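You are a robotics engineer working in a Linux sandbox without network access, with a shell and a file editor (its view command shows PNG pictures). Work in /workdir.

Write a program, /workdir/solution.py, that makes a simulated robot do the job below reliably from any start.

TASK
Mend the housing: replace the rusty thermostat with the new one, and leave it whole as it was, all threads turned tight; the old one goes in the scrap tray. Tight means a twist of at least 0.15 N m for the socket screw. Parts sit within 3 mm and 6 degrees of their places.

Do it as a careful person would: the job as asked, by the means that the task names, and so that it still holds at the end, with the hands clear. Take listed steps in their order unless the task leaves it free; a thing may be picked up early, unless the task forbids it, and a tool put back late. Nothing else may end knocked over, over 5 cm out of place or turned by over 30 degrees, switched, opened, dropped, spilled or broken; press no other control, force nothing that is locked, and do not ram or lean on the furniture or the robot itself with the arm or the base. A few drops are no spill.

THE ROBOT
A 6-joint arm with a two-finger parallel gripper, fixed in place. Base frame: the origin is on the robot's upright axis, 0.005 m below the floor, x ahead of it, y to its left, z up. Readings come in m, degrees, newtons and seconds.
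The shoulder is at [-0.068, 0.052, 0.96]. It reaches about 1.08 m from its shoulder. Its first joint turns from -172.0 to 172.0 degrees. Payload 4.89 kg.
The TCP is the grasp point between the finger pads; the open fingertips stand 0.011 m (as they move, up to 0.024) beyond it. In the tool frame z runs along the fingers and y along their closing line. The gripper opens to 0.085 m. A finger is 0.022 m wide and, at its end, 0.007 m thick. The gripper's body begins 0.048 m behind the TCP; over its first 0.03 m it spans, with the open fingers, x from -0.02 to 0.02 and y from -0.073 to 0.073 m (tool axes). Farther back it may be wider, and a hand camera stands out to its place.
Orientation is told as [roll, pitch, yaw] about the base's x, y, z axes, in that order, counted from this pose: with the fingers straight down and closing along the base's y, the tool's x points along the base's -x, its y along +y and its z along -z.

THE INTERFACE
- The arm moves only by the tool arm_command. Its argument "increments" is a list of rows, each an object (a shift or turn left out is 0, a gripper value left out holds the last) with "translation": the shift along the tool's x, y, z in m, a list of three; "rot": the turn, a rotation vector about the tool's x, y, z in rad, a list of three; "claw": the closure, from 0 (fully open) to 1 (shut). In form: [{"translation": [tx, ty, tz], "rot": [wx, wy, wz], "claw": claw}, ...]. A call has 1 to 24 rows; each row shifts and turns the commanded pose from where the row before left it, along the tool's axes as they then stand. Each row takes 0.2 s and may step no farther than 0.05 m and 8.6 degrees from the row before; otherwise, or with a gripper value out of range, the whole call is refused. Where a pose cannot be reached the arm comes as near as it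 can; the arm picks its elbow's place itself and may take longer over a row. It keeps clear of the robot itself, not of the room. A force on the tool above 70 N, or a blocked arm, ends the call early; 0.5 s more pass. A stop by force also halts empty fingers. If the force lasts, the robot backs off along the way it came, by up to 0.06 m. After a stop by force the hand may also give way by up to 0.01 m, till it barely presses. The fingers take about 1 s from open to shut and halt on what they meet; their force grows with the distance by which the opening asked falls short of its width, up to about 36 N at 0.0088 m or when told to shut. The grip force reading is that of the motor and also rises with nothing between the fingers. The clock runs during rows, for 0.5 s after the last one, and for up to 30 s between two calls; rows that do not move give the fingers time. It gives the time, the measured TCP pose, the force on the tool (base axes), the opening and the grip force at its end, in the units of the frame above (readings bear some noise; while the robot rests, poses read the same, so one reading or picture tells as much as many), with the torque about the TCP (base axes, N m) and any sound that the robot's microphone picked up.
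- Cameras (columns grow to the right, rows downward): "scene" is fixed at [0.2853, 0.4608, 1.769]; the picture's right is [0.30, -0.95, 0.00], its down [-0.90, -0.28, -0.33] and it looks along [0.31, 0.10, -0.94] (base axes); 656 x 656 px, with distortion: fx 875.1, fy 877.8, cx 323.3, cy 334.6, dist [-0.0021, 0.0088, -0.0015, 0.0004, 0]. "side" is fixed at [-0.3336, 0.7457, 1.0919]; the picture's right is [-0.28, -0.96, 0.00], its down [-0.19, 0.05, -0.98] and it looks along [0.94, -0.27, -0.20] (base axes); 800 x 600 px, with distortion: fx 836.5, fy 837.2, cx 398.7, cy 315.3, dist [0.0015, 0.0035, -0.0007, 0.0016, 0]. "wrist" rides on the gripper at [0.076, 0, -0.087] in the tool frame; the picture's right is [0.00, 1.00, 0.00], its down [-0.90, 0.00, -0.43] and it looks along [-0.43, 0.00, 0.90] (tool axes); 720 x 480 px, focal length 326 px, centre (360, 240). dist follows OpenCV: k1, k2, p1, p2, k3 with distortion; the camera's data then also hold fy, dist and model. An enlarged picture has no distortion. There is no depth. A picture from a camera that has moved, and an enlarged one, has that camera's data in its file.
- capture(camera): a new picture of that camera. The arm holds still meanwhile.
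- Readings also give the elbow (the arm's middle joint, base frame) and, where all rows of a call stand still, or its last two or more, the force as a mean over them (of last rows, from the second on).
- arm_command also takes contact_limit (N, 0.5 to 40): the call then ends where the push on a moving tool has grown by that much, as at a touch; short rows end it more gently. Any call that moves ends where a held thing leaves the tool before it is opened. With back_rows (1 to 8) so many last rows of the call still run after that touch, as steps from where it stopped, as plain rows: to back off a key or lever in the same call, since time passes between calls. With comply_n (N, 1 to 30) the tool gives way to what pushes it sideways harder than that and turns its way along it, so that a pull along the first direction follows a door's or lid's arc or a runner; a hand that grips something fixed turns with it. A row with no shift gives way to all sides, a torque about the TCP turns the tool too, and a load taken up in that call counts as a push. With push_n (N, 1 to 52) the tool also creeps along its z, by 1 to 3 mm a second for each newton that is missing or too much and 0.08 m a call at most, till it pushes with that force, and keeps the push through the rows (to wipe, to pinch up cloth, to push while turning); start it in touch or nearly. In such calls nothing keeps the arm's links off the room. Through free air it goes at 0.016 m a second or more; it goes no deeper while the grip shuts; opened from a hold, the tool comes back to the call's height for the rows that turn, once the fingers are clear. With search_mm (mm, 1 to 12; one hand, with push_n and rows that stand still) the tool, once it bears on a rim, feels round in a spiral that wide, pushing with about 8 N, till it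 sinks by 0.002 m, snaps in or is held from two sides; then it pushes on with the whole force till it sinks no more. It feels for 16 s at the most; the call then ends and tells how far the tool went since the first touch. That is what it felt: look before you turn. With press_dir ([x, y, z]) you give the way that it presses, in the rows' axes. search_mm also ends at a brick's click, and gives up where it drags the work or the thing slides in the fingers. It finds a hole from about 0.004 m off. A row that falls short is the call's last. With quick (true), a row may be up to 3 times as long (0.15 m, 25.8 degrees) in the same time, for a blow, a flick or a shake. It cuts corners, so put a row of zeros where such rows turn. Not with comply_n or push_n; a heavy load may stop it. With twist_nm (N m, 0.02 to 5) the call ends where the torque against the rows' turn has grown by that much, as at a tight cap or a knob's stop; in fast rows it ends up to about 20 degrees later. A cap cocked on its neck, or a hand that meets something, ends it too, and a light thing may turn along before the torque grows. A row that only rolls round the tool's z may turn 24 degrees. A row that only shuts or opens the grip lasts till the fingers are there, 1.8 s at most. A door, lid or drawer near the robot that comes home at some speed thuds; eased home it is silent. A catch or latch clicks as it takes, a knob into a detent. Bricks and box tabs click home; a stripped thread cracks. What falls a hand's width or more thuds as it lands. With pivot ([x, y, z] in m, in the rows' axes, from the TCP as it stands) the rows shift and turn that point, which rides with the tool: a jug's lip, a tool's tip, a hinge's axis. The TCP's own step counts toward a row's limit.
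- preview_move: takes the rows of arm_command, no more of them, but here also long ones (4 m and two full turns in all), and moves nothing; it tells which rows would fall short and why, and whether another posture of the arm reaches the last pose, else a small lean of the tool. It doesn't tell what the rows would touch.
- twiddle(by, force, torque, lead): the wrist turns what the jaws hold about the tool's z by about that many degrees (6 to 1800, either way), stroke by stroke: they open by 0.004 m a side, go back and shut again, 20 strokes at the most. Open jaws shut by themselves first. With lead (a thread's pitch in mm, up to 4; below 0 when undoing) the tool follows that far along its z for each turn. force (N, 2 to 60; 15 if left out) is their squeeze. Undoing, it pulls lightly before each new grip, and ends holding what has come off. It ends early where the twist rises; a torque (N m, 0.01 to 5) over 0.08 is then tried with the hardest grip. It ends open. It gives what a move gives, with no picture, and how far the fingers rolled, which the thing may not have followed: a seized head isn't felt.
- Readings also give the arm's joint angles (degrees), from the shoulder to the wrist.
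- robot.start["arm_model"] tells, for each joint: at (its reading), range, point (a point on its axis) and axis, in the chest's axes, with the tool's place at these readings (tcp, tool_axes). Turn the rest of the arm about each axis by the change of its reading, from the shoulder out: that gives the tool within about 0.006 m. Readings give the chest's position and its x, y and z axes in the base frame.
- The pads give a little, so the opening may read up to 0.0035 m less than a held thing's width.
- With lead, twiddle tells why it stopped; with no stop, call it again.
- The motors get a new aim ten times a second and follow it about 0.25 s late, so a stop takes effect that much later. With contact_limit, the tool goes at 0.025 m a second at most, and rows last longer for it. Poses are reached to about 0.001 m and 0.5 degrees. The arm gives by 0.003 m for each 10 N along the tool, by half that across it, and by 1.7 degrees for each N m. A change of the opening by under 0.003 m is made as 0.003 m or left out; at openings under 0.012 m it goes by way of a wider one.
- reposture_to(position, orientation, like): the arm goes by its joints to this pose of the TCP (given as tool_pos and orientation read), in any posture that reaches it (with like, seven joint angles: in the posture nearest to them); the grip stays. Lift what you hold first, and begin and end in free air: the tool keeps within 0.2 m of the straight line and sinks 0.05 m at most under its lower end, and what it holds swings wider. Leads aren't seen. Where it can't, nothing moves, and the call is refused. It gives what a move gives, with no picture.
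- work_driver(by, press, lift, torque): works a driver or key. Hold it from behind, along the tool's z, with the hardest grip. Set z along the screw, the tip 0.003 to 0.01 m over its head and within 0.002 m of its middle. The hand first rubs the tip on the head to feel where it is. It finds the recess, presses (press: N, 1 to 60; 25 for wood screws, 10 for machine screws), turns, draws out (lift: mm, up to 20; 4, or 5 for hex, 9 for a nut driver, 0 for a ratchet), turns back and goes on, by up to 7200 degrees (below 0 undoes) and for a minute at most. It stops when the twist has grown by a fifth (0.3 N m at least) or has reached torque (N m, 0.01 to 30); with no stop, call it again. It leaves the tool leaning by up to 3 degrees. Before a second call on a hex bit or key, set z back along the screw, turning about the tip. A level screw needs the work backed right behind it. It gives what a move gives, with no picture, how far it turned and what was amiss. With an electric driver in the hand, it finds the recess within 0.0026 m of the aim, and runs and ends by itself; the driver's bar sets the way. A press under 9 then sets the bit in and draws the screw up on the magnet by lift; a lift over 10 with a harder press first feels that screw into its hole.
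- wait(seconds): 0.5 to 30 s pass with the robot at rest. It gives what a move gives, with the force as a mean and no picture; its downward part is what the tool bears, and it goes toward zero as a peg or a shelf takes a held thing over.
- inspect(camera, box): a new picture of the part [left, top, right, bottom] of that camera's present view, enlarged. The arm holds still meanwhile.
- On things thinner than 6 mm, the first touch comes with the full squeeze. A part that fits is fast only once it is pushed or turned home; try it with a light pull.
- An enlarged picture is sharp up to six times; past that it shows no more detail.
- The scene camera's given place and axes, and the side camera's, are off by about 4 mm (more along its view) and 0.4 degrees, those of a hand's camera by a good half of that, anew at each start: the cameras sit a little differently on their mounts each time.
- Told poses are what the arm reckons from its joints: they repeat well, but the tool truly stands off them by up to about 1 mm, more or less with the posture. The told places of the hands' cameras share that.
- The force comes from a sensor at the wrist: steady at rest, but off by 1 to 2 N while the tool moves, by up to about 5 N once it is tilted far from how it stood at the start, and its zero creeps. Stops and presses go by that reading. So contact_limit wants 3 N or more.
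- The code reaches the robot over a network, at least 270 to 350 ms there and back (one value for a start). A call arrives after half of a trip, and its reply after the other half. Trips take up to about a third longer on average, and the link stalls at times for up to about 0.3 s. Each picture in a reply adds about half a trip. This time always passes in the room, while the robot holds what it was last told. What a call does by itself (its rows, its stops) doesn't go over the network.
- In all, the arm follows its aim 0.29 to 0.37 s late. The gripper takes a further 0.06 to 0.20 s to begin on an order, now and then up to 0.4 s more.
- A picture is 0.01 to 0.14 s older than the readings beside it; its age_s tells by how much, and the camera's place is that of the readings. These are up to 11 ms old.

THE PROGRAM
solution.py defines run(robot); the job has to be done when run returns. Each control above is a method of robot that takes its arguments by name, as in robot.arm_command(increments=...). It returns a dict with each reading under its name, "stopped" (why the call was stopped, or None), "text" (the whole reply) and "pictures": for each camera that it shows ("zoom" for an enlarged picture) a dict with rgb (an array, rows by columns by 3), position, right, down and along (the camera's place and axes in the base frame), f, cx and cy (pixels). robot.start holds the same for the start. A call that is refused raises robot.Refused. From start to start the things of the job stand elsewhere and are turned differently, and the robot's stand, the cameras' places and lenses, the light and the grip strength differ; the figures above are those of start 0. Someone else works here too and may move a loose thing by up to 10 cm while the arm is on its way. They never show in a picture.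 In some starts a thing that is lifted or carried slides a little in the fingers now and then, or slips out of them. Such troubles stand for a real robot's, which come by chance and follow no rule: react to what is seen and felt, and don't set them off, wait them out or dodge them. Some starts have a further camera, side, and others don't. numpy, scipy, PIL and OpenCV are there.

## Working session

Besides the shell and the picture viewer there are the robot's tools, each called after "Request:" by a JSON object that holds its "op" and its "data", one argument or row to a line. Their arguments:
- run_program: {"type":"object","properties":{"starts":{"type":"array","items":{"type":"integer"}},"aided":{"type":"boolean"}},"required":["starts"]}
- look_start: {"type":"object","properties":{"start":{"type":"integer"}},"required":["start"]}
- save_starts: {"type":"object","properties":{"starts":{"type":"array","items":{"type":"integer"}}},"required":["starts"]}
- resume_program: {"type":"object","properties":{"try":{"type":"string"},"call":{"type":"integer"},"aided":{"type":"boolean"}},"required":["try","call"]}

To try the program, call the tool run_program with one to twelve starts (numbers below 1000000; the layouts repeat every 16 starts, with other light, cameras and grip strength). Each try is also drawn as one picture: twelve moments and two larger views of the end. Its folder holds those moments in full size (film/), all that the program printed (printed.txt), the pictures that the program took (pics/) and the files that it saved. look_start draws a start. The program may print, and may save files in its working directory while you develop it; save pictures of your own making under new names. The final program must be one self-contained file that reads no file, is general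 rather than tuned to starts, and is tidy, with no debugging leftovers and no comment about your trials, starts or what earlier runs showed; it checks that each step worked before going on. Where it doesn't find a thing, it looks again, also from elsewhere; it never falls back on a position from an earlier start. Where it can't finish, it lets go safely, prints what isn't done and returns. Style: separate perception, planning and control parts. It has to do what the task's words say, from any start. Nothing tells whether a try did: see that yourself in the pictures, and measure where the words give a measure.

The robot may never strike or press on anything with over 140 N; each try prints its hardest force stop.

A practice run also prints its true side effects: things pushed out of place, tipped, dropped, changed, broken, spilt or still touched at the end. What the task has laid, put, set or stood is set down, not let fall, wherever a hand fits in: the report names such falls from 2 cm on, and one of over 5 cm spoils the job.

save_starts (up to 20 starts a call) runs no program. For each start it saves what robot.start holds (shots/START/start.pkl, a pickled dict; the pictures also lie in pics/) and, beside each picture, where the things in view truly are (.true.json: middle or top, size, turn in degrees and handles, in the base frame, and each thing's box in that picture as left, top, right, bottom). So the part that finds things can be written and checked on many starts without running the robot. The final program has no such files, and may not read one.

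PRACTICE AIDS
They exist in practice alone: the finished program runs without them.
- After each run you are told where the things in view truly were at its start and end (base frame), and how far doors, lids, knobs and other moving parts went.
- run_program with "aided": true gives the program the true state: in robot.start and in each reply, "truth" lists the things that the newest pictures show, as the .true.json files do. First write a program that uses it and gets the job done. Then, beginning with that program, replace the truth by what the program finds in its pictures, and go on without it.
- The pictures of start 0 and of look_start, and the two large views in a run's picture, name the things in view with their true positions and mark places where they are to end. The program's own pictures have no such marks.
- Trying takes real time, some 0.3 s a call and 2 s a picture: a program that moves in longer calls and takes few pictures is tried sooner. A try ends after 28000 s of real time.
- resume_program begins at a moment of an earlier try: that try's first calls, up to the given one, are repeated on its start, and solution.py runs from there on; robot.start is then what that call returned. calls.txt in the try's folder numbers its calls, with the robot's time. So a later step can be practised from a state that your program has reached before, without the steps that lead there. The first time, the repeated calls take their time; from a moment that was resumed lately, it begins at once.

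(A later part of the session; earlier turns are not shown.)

```bash
cd /workdir && ls && wc -l src/* && cat src/00_head.py && cat src/20_planning.py
```

```text
dev
pics
runs
shots
solution.py
src
src_v2
src_v3
src_v4
src_v5
src_v6
src_v7
start0
  218 src/00_head.py
  542 src/10_perception.py
  301 src/20_planning.py
  147 src/30_control.py
  728 src/40_job.py
 1936 total
"""Replace the rusty thermostat in the housing with the new one.

Lengths are in metres and angles in degrees.  The housing frame lies on the bench under the
middle of the housing; its x axis runs through both screws toward the stand of the hex key.
"""
import contextlib
import itertools
from collections import namedtuple

import cv2
import numpy as np
from scipy.ndimage import map_coordinates
from scipy.optimize import least_squares
from scipy.spatial import ConvexHull
from scipy.spatial.transform import Rotation

# ======================================================================================
# Shapes of the parts and of the hand
# ======================================================================================

UP = np.array([0.0, 0.0, 1.0])

PLATE_HALF = (0.085, 0.065)
PLATE_EDGE_Z = 0.0065
PLATE_TOP = 0.008
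PLATE_BOLTS = [(x, y, 0.009) for x in (-0.073, 0.073) for y in (-0.053, 0.053)]
BOLT_RADIUS = 0.00815

STAND_MIDDLE = (0.185, 0.015, 0.0025)
STAND_HALF = (0.054, 0.0402)
STAND_BOLTS = [(0.185, -0.015, 0.005), (0.185, 0.045, 0.005)]
STAND_TOP = 0.018
STAND_HOLES = {1: (0.177, 0.015, 0.004), -1: (0.147, 0.015, 0.004)}

KEY_SLEEVE = (0.219, 0.015)
SLEEVE_TOP = 0.045
KEY_LENGTH = 0.110
HANDLE_HALF = (0.0399, 0.00895, 0.0101)
HANDLE_ROUNDING = 0.0054

SCREW_SPACING = 0.048
SCREW_SEAT = 0.051
SCREW_HEAD = 0.013
SCREW_SHANK = 0.008
SCREW_LENGTH = 0.028
SOCKET_DEPTH = 0.005
THREAD_PITCH = 0.00125
THREAD_LENGTH = 0.007

EAVES = 0.047
OUTLET_SEAT = 0.058
OUTLET_HEIGHT = 0.072
OUTLET_FLANGE = 0.013
OUTLET_BORE = 0.0139
OUTLET_NECK = 0.034

THERMOSTAT_SEAT = 0.024
THERMOSTAT_HEIGHT = 0.0566
THERMOSTAT_DISC = (0.02413, 0.0335)
THERMOSTAT_SEAL = (0.0275, 0.032)
BRIDGE_WIDTH = 0.012

TRAY_HALF = (0.070, 0.055)
TRAY_RIM = 0.034
TRAY_FLOOR = 0.004

FULL_OPENING = 0.0852
FINGERTIP = 0.024
# A part that has swung this far on the pads may hang by a corner, free to lean sideways too.
LOOSE_SWING = 15.0


class Pose:
    """A rigid frame; calling it takes points from that frame to its parent's."""

    def __init__(self, position=(0, 0, 0), rotation=np.eye(3)):
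        self.position = np.array(position, float)
        self.rotation = np.array(rotation, float)

    @classmethod
    def upright(cls, position, yaw):
        return cls(position, Rotation.from_euler("z", yaw, degrees=True).as_matrix())

    @classmethod
    def spin(cls, yaw):
        return cls.upright((0, 0, 0), yaw)

    @classmethod
    def nudge(cls, shift=(0, 0, 0), turn=(0, 0, 0)):
        return cls(shift, Rotation.from_rotvec(turn, degrees=True).as_matrix())

    def __call__(self, points):
        return np.asarray(points, float) @ self.rotation.T + self.position

    def __matmul__(self, other):
        return Pose(self(other.position), self.rotation @ other.rotation)

    def local(self, points):
        return (np.asarray(points, float) - self.position) @ self.rotation

    def inverse(self):
        return Pose(self.local((0, 0, 0)), self.rotation.T)

    def shifted(self, by):
        return Pose(self.position + by, self.rotation)

    @property
    def yaw(self):
        return bearing_of(self.rotation[:, 0])

    @property
    def tilt(self):
        return float(np.degrees(np.arccos(np.clip(self.rotation[2, 2], -1, 1))))

    @property
    def turn(self):
        return Rotation.from_matrix(self.rotation).as_rotvec(degrees=True)


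def wrapped(angle, period=360.0):
    return (angle + period / 2) % period - period / 2


def bearing_of(point):
    return float(np.degrees(np.arctan2(point[1], point[0])))


def drum(*profile, middle=(0, 0)):
    """A convex solid that is round about an upright; its profile is given as pairs of height and radius."""
    return ConvexHull([(middle[0] + radius * np.cos(angle), middle[1] + radius * np.sin(angle), z)
                       for z, radius in profile for angle in np.radians(np.arange(0, 360, 15))])


def block(*profile, middle=(0, 0)):
    """A convex solid of level rectangles, each given by its height and its half sides."""
    return ConvexHull([(middle[0] + i * x, middle[1] + j * y, z)
                       for z, x, y in profile for i in (1, -1) for j in (1, -1)])


def corners_of(solids):
    return np.concatenate([solid.points for solid in solids])


def flange(low, high):
    ears = [drum((low, 0.012), (high, 0.012), middle=(x, 0)) for x in (SCREW_SPACING, -SCREW_SPACING)]
    return ConvexHull(corners_of([drum((low, 0.036), (high, 0.036)), *ears]))


def pipe(bearing, length, radius):
    along = block((0.028 - radius, length / 2, radius), (0.028 + radius, length / 2, radius), middle=(length / 2, 0))
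    return ConvexHull(Pose.spin(bearing)(along.points))


class Body(namedtuple("Body", "solids height rims steady toppled is_round")):
    """A part's shape, made of convex solids.  Its rims are the level circles (x, z, radius) that show on it.

    Let go at a tilt of less than steady, it stands; else it comes to rest at a tilt of toppled.
    """

    @property
    def corners(self):
        return corners_of(self.solids)

    @property
    def middle(self):
        return self.height / 2 * UP


SCREW_BODY = Body(
    [drum((0, 0.003), (0.0012, 0.004), (0.02, 0.004)), drum((0.02, 0.0065), (0.0272, 0.0065), (0.028, 0.0058))],
    SCREW_LENGTH, [(0, 0.028, 0.0034), (0, 0.0276, 0.0062), (0, 0.02, 0.0065), (0, 0, 0.003)], 10, 81, True)
THERMOSTAT_BODY = Body(
    [drum((0, 0.017), (0.002, 0.017)), drum((0.011, 0.0115), (0.029, 0.0115)),
     drum((0.029, 0.026), (0.0305, 0.0275), (0.0325, 0.0275), (0.034, 0.026)),
     block((0.034, 0.0225, 0.006), (THERMOSTAT_HEIGHT, 0.009, 0.006))],
    THERMOSTAT_HEIGHT, [(0, 0.034, 0.0241), (0, 0.029, 0.0241)], 22, 71, False)
KEY_BODY = Body(
    [drum((0, 0.0032), (0.072, 0.0032)), drum((0.072, 0.006), (0.09, 0.009)),
     block((0.09, 0.0365, 0.0055), (0.0935, *HANDLE_HALF[:2]), (0.1065, *HANDLE_HALF[:2]), (0.11, 0.0365, 0.0055))],
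    KEY_LENGTH, [], 1, 90, False)
OUTLET_BODY = Body(
    [drum((0, 0.0268), (0.001, 0.0275), (0.004, 0.0275)), flange(0.0045, 0.0126),
     drum((0.013, 0.029), (0.028, 0.0282), (0.0405, 0.017)), drum((0.0405, 0.017), (OUTLET_HEIGHT, 0.017))],
    OUTLET_HEIGHT,
    [(0, OUTLET_HEIGHT, OUTLET_BORE), (0, 0, 0.024), *((x, z, 0.005) for x in (0.048, -0.048) for z in (0.004, 0.013))],
    35, 108, False)

FIXED_SOLIDS = [block((0, *PLATE_HALF), (PLATE_TOP, *PLATE_HALF)),
                drum((0, 0.033), (0.048, 0.033)), flange(0.048, OUTLET_SEAT),
                pipe(90, 0.09, 0.016), pipe(-60, 0.06, 0.008), pipe(-120, 0.068, 0.008),
                block((0, *STAND_HALF), (0.003, *STAND_HALF), middle=STAND_MIDDLE),
                block((0, 0.054, 0.02), (STAND_TOP, 0.054, 0.02), middle=STAND_MIDDLE),
                drum((0, 0.008), (SLEEVE_TOP, 0.008), middle=KEY_SLEEVE),
                *(drum((0, 0.007), (bolt[2] + 0.004, 0.007), middle=bolt) for bolt in PLATE_BOLTS + STAND_BOLTS)]
TRAY_SOLIDS = [block((0, *TRAY_HALF), (TRAY_FLOOR, *TRAY_HALF)),
               *(block((0, 0.004, 0.055), (TRAY_RIM, 0.004, 0.055), middle=(x, 0)) for x in (0.067, -0.067)),
               *(block((0, 0.07, 0.004), (TRAY_RIM, 0.07, 0.004), middle=(0, y)) for y in (0.052, -0.052))]
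LEAFLET_FOOT = 0.07
LEAFLET_SOLIDS = [block((0, 0.6, 0.2), (rise + 0.01, 0.6, 0.2), middle=(0, 0.2 + rise))
                  for rise in np.arange(0, 0.27, 0.01)]


class Trouble(Exception):
    """A step that could not be done."""


class Dropped(Trouble):
    """A held part has left the fingers."""


class OutOfReach(Trouble):
    """The arm fell short of a pose."""


class Lost(Trouble):
    """A part is not to be found, or not to be got at."""


# ======================================================================================
# Planning
# ======================================================================================
# Poses of the hand have z up along the fingers and y along their closing line; the camera
# stands out toward -x.  A part's origin is at its foot, and its grip is the hand's pose there.

Step = namedtuple("Step", "pose opening", defaults=[None])
# A part's mimics are solids, in the housing frame, round the fixed things that look like it.
Part = namedtuple("Part", "name edges body radius grip width opening pinches mimics", defaults=[()])
# A place on a part's axis where it can be pinched.  The closing line is rolled about that axis
# (None where any roll will do) and slanted toward it.  The less sure a pinch, the higher its toll.
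Pinch = namedtuple("Pinch", "height width roll slant toll", defaults=[None, 0, 0])

KEY = Part("hex key", key_edges, KEY_BODY, HANDLE_HALF[0], Pose(0.107 * UP), 2 * HANDLE_HALF[1], 0.040,
           [Pinch(0.1, 2 * HANDLE_HALF[1], roll=0), Pinch(0.1, 2 * HANDLE_HALF[0], roll=90, toll=10),
            Pinch(0.075, 0.0165, roll=90, toll=20)])
OUTLET = Part("outlet", outlet_edges, OUTLET_BODY, 0.06, Pose.upright(0.075 * UP, 90), OUTLET_NECK, 0.055,
              [Pinch(0.06, OUTLET_NECK)], [drum((0, 0.035), (OUTLET_SEAT + 0.031, 0.035))])
OLD = Part("rusty thermostat", thermostat_edges, THERMOSTAT_BODY, THERMOSTAT_SEAL[0], Pose(0.066 * UP),
           BRIDGE_WIDTH, 0.030,
           [Pinch(0.051, BRIDGE_WIDTH, roll=0), Pinch(THERMOSTAT_SEAL[1], 2 * THERMOSTAT_SEAL[0], toll=10)])
NEW = OLD._replace(name="new thermostat")
SCREW = Part("screw", screw_edges, SCREW_BODY, SCREW_HEAD / 2, Pose(0.0455 * UP), SCREW_HEAD, 0.020,
             [Pinch(0.024, SCREW_HEAD), Pinch(0.014, SCREW_LENGTH + 0.001, slant=81, toll=20),
              Pinch(0.006, SCREW_SHANK, toll=100)],
             [drum((0, 0.008), (KEY_LENGTH, 0.008), middle=KEY_SLEEVE)])
SCREWS = {1: SCREW._replace(name="right screw"), -1: SCREW._replace(name="left screw")}
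PARTS = [KEY, OUTLET, OLD, NEW, *SCREWS.values()]

TRAVEL_HEIGHT = 0.175
KNOCK_RANGE = 0.2
PINCH_LEAN = 45.0
LANDING_LEAN = 54.0
STAND_OFF = Pose(0.045 * UP)
VIEW_SPOTS = [(0, -0.08, 0.26), (-0.15, -0.04, 0.23), (0.15, -0.04, 0.23), (0.16, -0.14, 0.2), (-0.2, -0.12, 0.2)]
# Sides from which to view a spot: the hand's yaw, and how far it stands back.
VIEW_SIDES = [(-10, 0.09), (50, 0.09), (90, -0.04), (130, 0.09), (190, 0.09), (20, 0.1), (160, 0.1),
              (-45, 0.02), (20, 0.03), (90, 0.08), (160, 0.03), (225, 0.02)]
SWING = 38.0
STROKE_LEAD = THREAD_PITCH * 2 * SWING / 360


class Terrain:
    """A map, in millimetre cells, of how high things stand on the bench; its second layer leaves out overhangs."""

    HALF = np.array([600, 400])

    def __init__(self, housing, things, unsteady):
        self.housing, self.things, self.unsteady = housing, things, unsteady
        layers = np.zeros((2, *2 * self.HALF[::-1]), np.float32)
        clouds = [pose(solid.points) for pose, solids in things for solid in solids]
        for cloud in sorted(clouds, key=lambda cloud: cloud[:, 2].max()):
            heights = housing.local(cloud)[:, 2]
            for layer in layers if heights.min() < EAVES else layers[:1]:
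                cv2.fillConvexPoly(layer, cv2.convexHull(self.cells(cloud)), heights.max())
        self.tops = {0: np.dstack(layers)}
        self.room = cv2.distanceTransform((layers[0] == 0).astype(np.uint8), cv2.DIST_L2, 5) / 1000

    def cells(self, points):
        cells = np.round(self.housing.local(points)[:, :2] * 1000) + self.HALF
        return np.clip(cells, 0, 2 * self.HALF - 1).astype(np.int32)

    def headroom(self, points, margin, from_aside=False):
        """How far some points could sink before one is level with something within the margin of it."""
        if margin not in self.tops:
            width = 2 * round(margin * 1000) + 1
            self.tops[margin] = cv2.dilate(self.tops[0], cv2.getStructuringElement(cv2.MORPH_ELLIPSE, (width, width)))
        x, y = self.cells(points).T
        heights = points[:, 2] - self.housing.position[2]
        return (heights - self.tops[margin][y, x, 1 * (from_aside & (heights < EAVES - margin))]).min()

    def admits(self, hand, points, margin):
        """Whether a hand can come down to its stand-off and go on to a pose along its fingers."""
        return (self.headroom(hand(points), margin, from_aside=True) > 0.0005
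                and self.headroom((hand @ STAND_OFF)(points), margin + 0.002) > 0)

    def gap(self, points):
        """The level distance from some points to the nearest thing."""
        x, y = self.cells(points).T
        return self.room[y, x].min()

    def share_in_sight(self, points, eye):
        hidden = [hidden_by(solid, pose.local(points), pose.local(eye), -0.002)
                  for pose, solids in self.things for solid in solids]
        return 1 - np.any(hidden, 0).mean()

    def nearness(self, points):
        """How far each point is within the range from which a falling part could knock an unsteady thing over."""
        apart = np.linalg.norm(points[:, None, :2] - np.reshape(self.unsteady, (-1, 3))[:, :2], axis=-1)
        return np.maximum(KNOCK_RANGE - apart, 0).sum(1)

    def forwardness(self, points):
        """How surely a part that fell from each point would glance off the housing toward the bench's edge."""
        x, y, _ = self.housing.local(points).T
        return np.clip(-y / (np.hypot(x, y) + 0.005) * 2, 0, 1) * (np.hypot(0.7 * x, y) < 0.075)


def fingertip(opening):
    """How far the fingertips stand beyond the TCP; they swing on links."""
    return np.sqrt(0.0575 ** 2 - (opening / 2 - 0.0056) ** 2) - 0.0575 + FINGERTIP


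def hand_points(opening):
    """Points that fill the fingers, the gripper's body, the wrist and the camera."""
    tip, side = -fingertip(opening), opening / 2
    limbs = [[(tip, -0.011, 0.011, side, side + 0.007), (tip + 0.019, -0.011, 0.011, side, side + 0.008),
              (tip + 0.05, -0.014, 0.014, side, side + 0.03)],
             [(0.048, -0.02, 0.02, 0, 0.073), (0.078, -0.04, 0.04, 0, 0.073), (0.15, -0.045, 0.045, 0, 0.045),
              (0.19, -0.06, 0.06, 0, 0.06), (0.3, -0.06, 0.06, 0, 0.06)],
             [(0.07, -0.1, -0.03, 0, 0.045), (0.12, -0.11, -0.03, 0, 0.045)]]
    return np.array([(x, y * way, z) for limb in limbs for low, high in zip(limb, limb[1:])
                     for z, left, right, inner, outer in np.linspace(low, high, 4)
                     for x in np.linspace(left, right, 5) for y in np.linspace(inner, outer, 4) for way in (1, -1)])


def straight_steps(start, goal, bearing, stride, opening=None):
    """Steps along a line; the wrist turns the way that keeps it within half a turn of the bearing."""
    yaws = [bearing + wrapped(pose.yaw - bearing) for pose in (start, goal)]
    leans = [(Pose.spin(-pose.yaw) @ pose).turn for pose in (start, goal)]
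    turning = abs(yaws[1] - yaws[0]) + np.linalg.norm(leans[1] - leans[0])
    count = int(max(np.linalg.norm(goal.position - start.position) / stride - 1e-6, turning / 8)) + 1
    return [Step(Pose.upright(start.position + t * (goal.position - start.position), yaws[0] + t * (yaws[1] - yaws[0]))
                 @ Pose.nudge(turn=leans[0] + t * (leans[1] - leans[0])), opening)
            for t in np.arange(1, count + 1) / count]


def low_routes(terrain, start, goal, bearing, points, gap, tumbles):
    """Ways to above the goal on which points that ride on the hand clear things by a gap; the safest first.

    A part that tumbles far when it falls is kept from passing over the front of the housing.
    """
    def profile(*stops):
        legs = zip(stops, stops[1:])
        poses = [start] + [step.pose for leg in legs for step in straight_steps(*leg, bearing, 0.015)]
        given = np.array([pose.position[2] for pose in poses])
        needed = given + gap - np.array([terrain.headroom(pose(points), 0.009) for pose in poses])
        needed[[0, -1]] = np.maximum(needed, given)[[0, -1]]
        apart = np.abs(np.subtract.outer(np.arange(len(poses)), np.arange(len(poses))))
        levels = (needed - 0.02 * np.maximum(apart - 1, 0)).max(1)
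        return [pose.shifted(rise * UP) for pose, rise in zip(poses, levels - given)]

    straight = straight_steps(start, goal, bearing, 0.005)
    across = np.cross(UP, goal.position - start.position)
    across /= np.linalg.norm(across) + 1e-9
    turns = [straight[int(share * len(straight))].pose.shifted(offset * across)
             for share in (0.1, 0.3, 0.5, 0.7, 0.9) for offset in (-0.08, -0.04, 0.04, 0.08)]
    routes = [profile(start, goal)]
    routes += [profile(start, turn, goal) for turn in turns if -0.17 < terrain.housing.local(turn.position)[1] < 0.02]
    ground = min(pose.position[2] for route in routes for pose in route) - 0.02

    def risk(route):
        track = np.array([pose.position for pose in route])
        return np.sum((track[:, 2] - ground) ** 2 + 0.4 * terrain.nearness(track) ** 2
                      + 0.04 * tumbles * terrain.forwardness(track))

    return sorted(routes, key=risk)


def vantages(part, point, sides, terrain, camera):
    """Poses of the hand on the first five of some sides from which its camera has a part's place in plain sight."""
    housing = terrain.housing
    around = arc(point, 0.35 * part.body.height, "", 0, 8).points
    hands = {}
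    for yaw, back in sides:
        x, y, _ = Pose.upright(housing.local(point), yaw)((-back, 0, 0))
        hands[yaw, back] = housing @ Pose.upright((x, y, max(TRAVEL_HEIGHT, y + 0.04)), yaw)
    sights = [terrain.share_in_sight(around, hand(camera)) for hand in hands.values()]
    least = min(0.7 * max(sights), sorted(sights)[-4])
    return [hands[side] for side in sorted([side for side, sight in zip(sides, sights) if sight >= least][:5])]


def pierces(points, solids):
    return any((points @ solid.equations[:, :3].T + solid.equations[:, 3] < -0.001).all(1).any() for solid in solids)


def pinch_choices(part, pose, terrain):
    """Ways to pinch a part that lies at a pose, as variants of the part; the best for standing it up come first."""
    level = Pose(rotation=pose.rotation).local(UP)
    level_roll = bearing_of(level)
    holds = sorted(itertools.product((0, 0.004, -0.004, 0.007, -0.007), (0.01, 0.007, 0.005, 0.0035, 0.0025)),
                   key=lambda hold: -min(hold[1], 0.011 - abs(hold[0])))

    def best_hold(turned, pinch, points):
        for x, bite in holds:
            grip = turned @ Pose((x, 0, fingertip(pinch.width) - bite))
            if terrain.admits(pose @ grip, points, 0.001) and not pierces(grip(points), part.body.solids):
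                return grip, 4000 * min(bite, 0.011 - abs(x), 0.005) + 12 * terrain.admits(pose @ grip, points, 0.004)
        return None, 0

    choices = []
    for pinch in part.pinches:
        opening = min(1.25 * pinch.width + 0.006, FULL_OPENING)
        points = np.concatenate([hand_points(opening), hand_points(pinch.width)[:160]])
        rolls = level_roll + np.arange(0, 360 if pinch.slant else 180, 15) if pinch.roll is None else [pinch.roll]
        for roll, swing, side in itertools.product(rolls, range(-180, 180, 9), (0, 180)):
            turned = Pose.upright(pinch.height * UP, roll) @ Pose(
                rotation=Rotation.from_euler("XYZ", (pinch.slant, swing, side), degrees=True).as_matrix())
            hand = pose @ turned
            grip, firmness = best_hold(turned, pinch, points) if hand.tilt < PINCH_LEAN + 2 else (None, 0)
            if grip:
                merit = (firmness - pinch.toll - max(grip.tilt - PINCH_LEAN, 0) - 0.2 * grip.tilt - hand.tilt ** 2 / 300
                         - 40 * abs(hand.rotation[2, 1]) - 0.02 * abs(wrapped(hand.yaw - terrain.housing.yaw - 90)))
                choices.append((merit, part._replace(grip=grip, width=pinch.width, opening=opening, edges=None)))
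    return [choice for _, choice in sorted(choices, key=lambda pair: -pair[0])]


def nudges(part, pose, terrain):
    """Ways to push a part into the open with the shut fingers, the best first: the hand's first pose and its shift."""
    corners, points = pose(part.body.corners), hand_points(0)
    low, high = corners[:, 2].min(), corners[:, 2].max()
    sunk = np.clip(terrain.headroom(corners, 0, from_aside=True), -0.005, 0) - 0.003
    choices = []
    for bearing, push in itertools.product(range(0, 360, 30), (0.024, 0.012)):
        course = Pose.upright(pose(part.pinches[0].height * UP) * (1, 1, 0), terrain.housing.yaw + bearing)
        way = course.rotation[:, 0]
        stages = [corners + share * push * way for share in (0.3, 0.6, 1)]
        if not all(sunk < terrain.headroom(stage, 0, from_aside=True) < 0.019 for stage in stages):
            continue
        openness = sum(terrain.headroom(stages[-1], margin) > sunk for margin in (0.001, 0.004, 0.009, 0.015, 0.03))
        for yaw, lean in itertools.product(range(0, 360, 45), (0, 22, 44)):
            for share, aside in itertools.product((0.25, 0.5, 0.75), (0, 0.006, -0.006)):
                level = low + share * (high - low)
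                hand = Pose.upright((0, aside, 0), yaw) @ Pose.nudge(turn=(0, lean, 0)) @ Pose(FINGERTIP * UP)
                hand = hand.shifted((level - hand(points)[:, 2].min()) * UP)
                front = hand(points)[hand(points)[:, 2] < high + 0.004, 0].max()
                rear = course.local(corners[corners[:, 2] > level])[:, 0].min()
                start = course @ hand.shifted((rear - front - 0.004, 0, 0))
                shift = (push + 0.004) * way
                if all(terrain.admits(start.shifted(part_way * shift), points, 0.001) for part_way in (0, 0.5, 1)):
                    choices.append((openness + 40 * push - lean / 44 - share, start, shift))
                    break
    return [choice[1:] for choice in sorted(choices, key=lambda choice: -choice[0])]


def can_stand(part, held):
    """Whether the hand can lean far enough to stand a held part on its foot."""
    return held.tilt < LANDING_LEAN + part.body.steady


def has_room_to_rise(part, pose, terrain):
    """Whether the hand could lean in over the top end of a part that lies at a pose, to stand it up."""
    end = Pose.upright(pose(part.pinches[0].height * UP), bearing_of(pose.rotation[:, 2]))
    hand = end @ Pose.nudge(turn=(0, PINCH_LEAN, 0)) @ Pose((FINGERTIP + 0.01) * UP)
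    return terrain.admits(hand, hand_points(part.opening), 0.015)


def landings(part, held, spot):
    """Poses in which to set a held part on a spot, the best first: on its foot if that can be, else on its side."""
    axis = held.rotation[:, 2]
    wanted = np.degrees(np.arctan2(-axis[0], axis[2]))
    lengthwise = abs(axis[1]) > 0.7
    if not lengthwise and not can_stand(part, held):
        wanted -= np.sign(wanted) * part.body.toppled
    leans = np.clip(wanted, -LANDING_LEAN, LANDING_LEAN) + np.arange(-108, 109, 6)
    for lean in sorted(leans[np.abs(leans) <= LANDING_LEAN], key=lambda lean: abs(lean - wanted)):
        for turn in (0, -90, 90) if lengthwise else (-90, 90, 0):
            pose = Pose.spin(bearing_of(spot) + turn) @ Pose.nudge(turn=(0, lean, 0)) @ held
            yield pose.shifted(spot - (*pose(part.body.middle)[:2], pose(part.body.corners)[:, 2].min()))


def leanings(place):
    """An upright place, and the same leaning toward the robot by as much as a socket allows, to spare reach."""
    hinge = np.cross(place.position, UP) / np.linalg.norm(place.position[:2])
    return [Pose.nudge(place.position, lean * hinge) @ Pose(rotation=place.rotation) for lean in (0, 1, 2, 3)]


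def free_places(terrain, points, room, near):
    """Places on the bench, back from its edge; the first leave room round some points and are a short, safe way off."""
    def merit(spot):
        place = terrain.housing @ Pose(spot)
        nearness = terrain.nearness(np.linspace(near, place.position, 12))
        toll = (0.07 + 0.4 * nearness.mean() + 0.2 * nearness[-1]) * np.linalg.norm((place.position - near)[:2])
        return min(terrain.gap(place(points)), room) + 0.2 * spot[1] - toll

    spots = itertools.product(np.linspace(-0.25, 0.25, 51), np.linspace(-0.14, -0.08, 7), [0])
    return [terrain.housing @ Pose(spot) for spot in sorted(spots, key=merit, reverse=True)]


def roll_steps(middle, first, last, rise=(0.0, 0.0)):
    """Steps that roll the hand about its own axis between two angles, rising as it goes."""
    return [Step(middle @ Pose.upright((rise[0] + t * (rise[1] - rise[0])) * UP, first + t * (last - first)))
            for t in (0.31, 0.62, 0.93, 1, 1)]


def stroke_steps(middle, way, pull=0.0, squeeze=0.005):
    """The two halves of a finger stroke on a screw head: shut and turn, then open and swing back.

    way is 1 to undo and -1 to do up.  The swing is kept short of the outlet's neck.
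    """
    rise = way * STROKE_LEAD + pull
    first, last = -way * SWING, way * SWING
    turn = [Step(middle @ Pose.spin(first), SCREW.width - squeeze)]
    turn += roll_steps(middle, first, last, (0, rise))
    return turn, [Step(turn[-1].pose, SCREW.opening)] + roll_steps(middle, last, first, (rise, 0))


def facing(pose, yaw):
    """The pose of a part that is alike at both ends, or its half turn if that is nearer to the yaw."""
    return pose @ Pose.spin(180 * (abs(wrapped(pose.yaw - yaw)) > 90))
```

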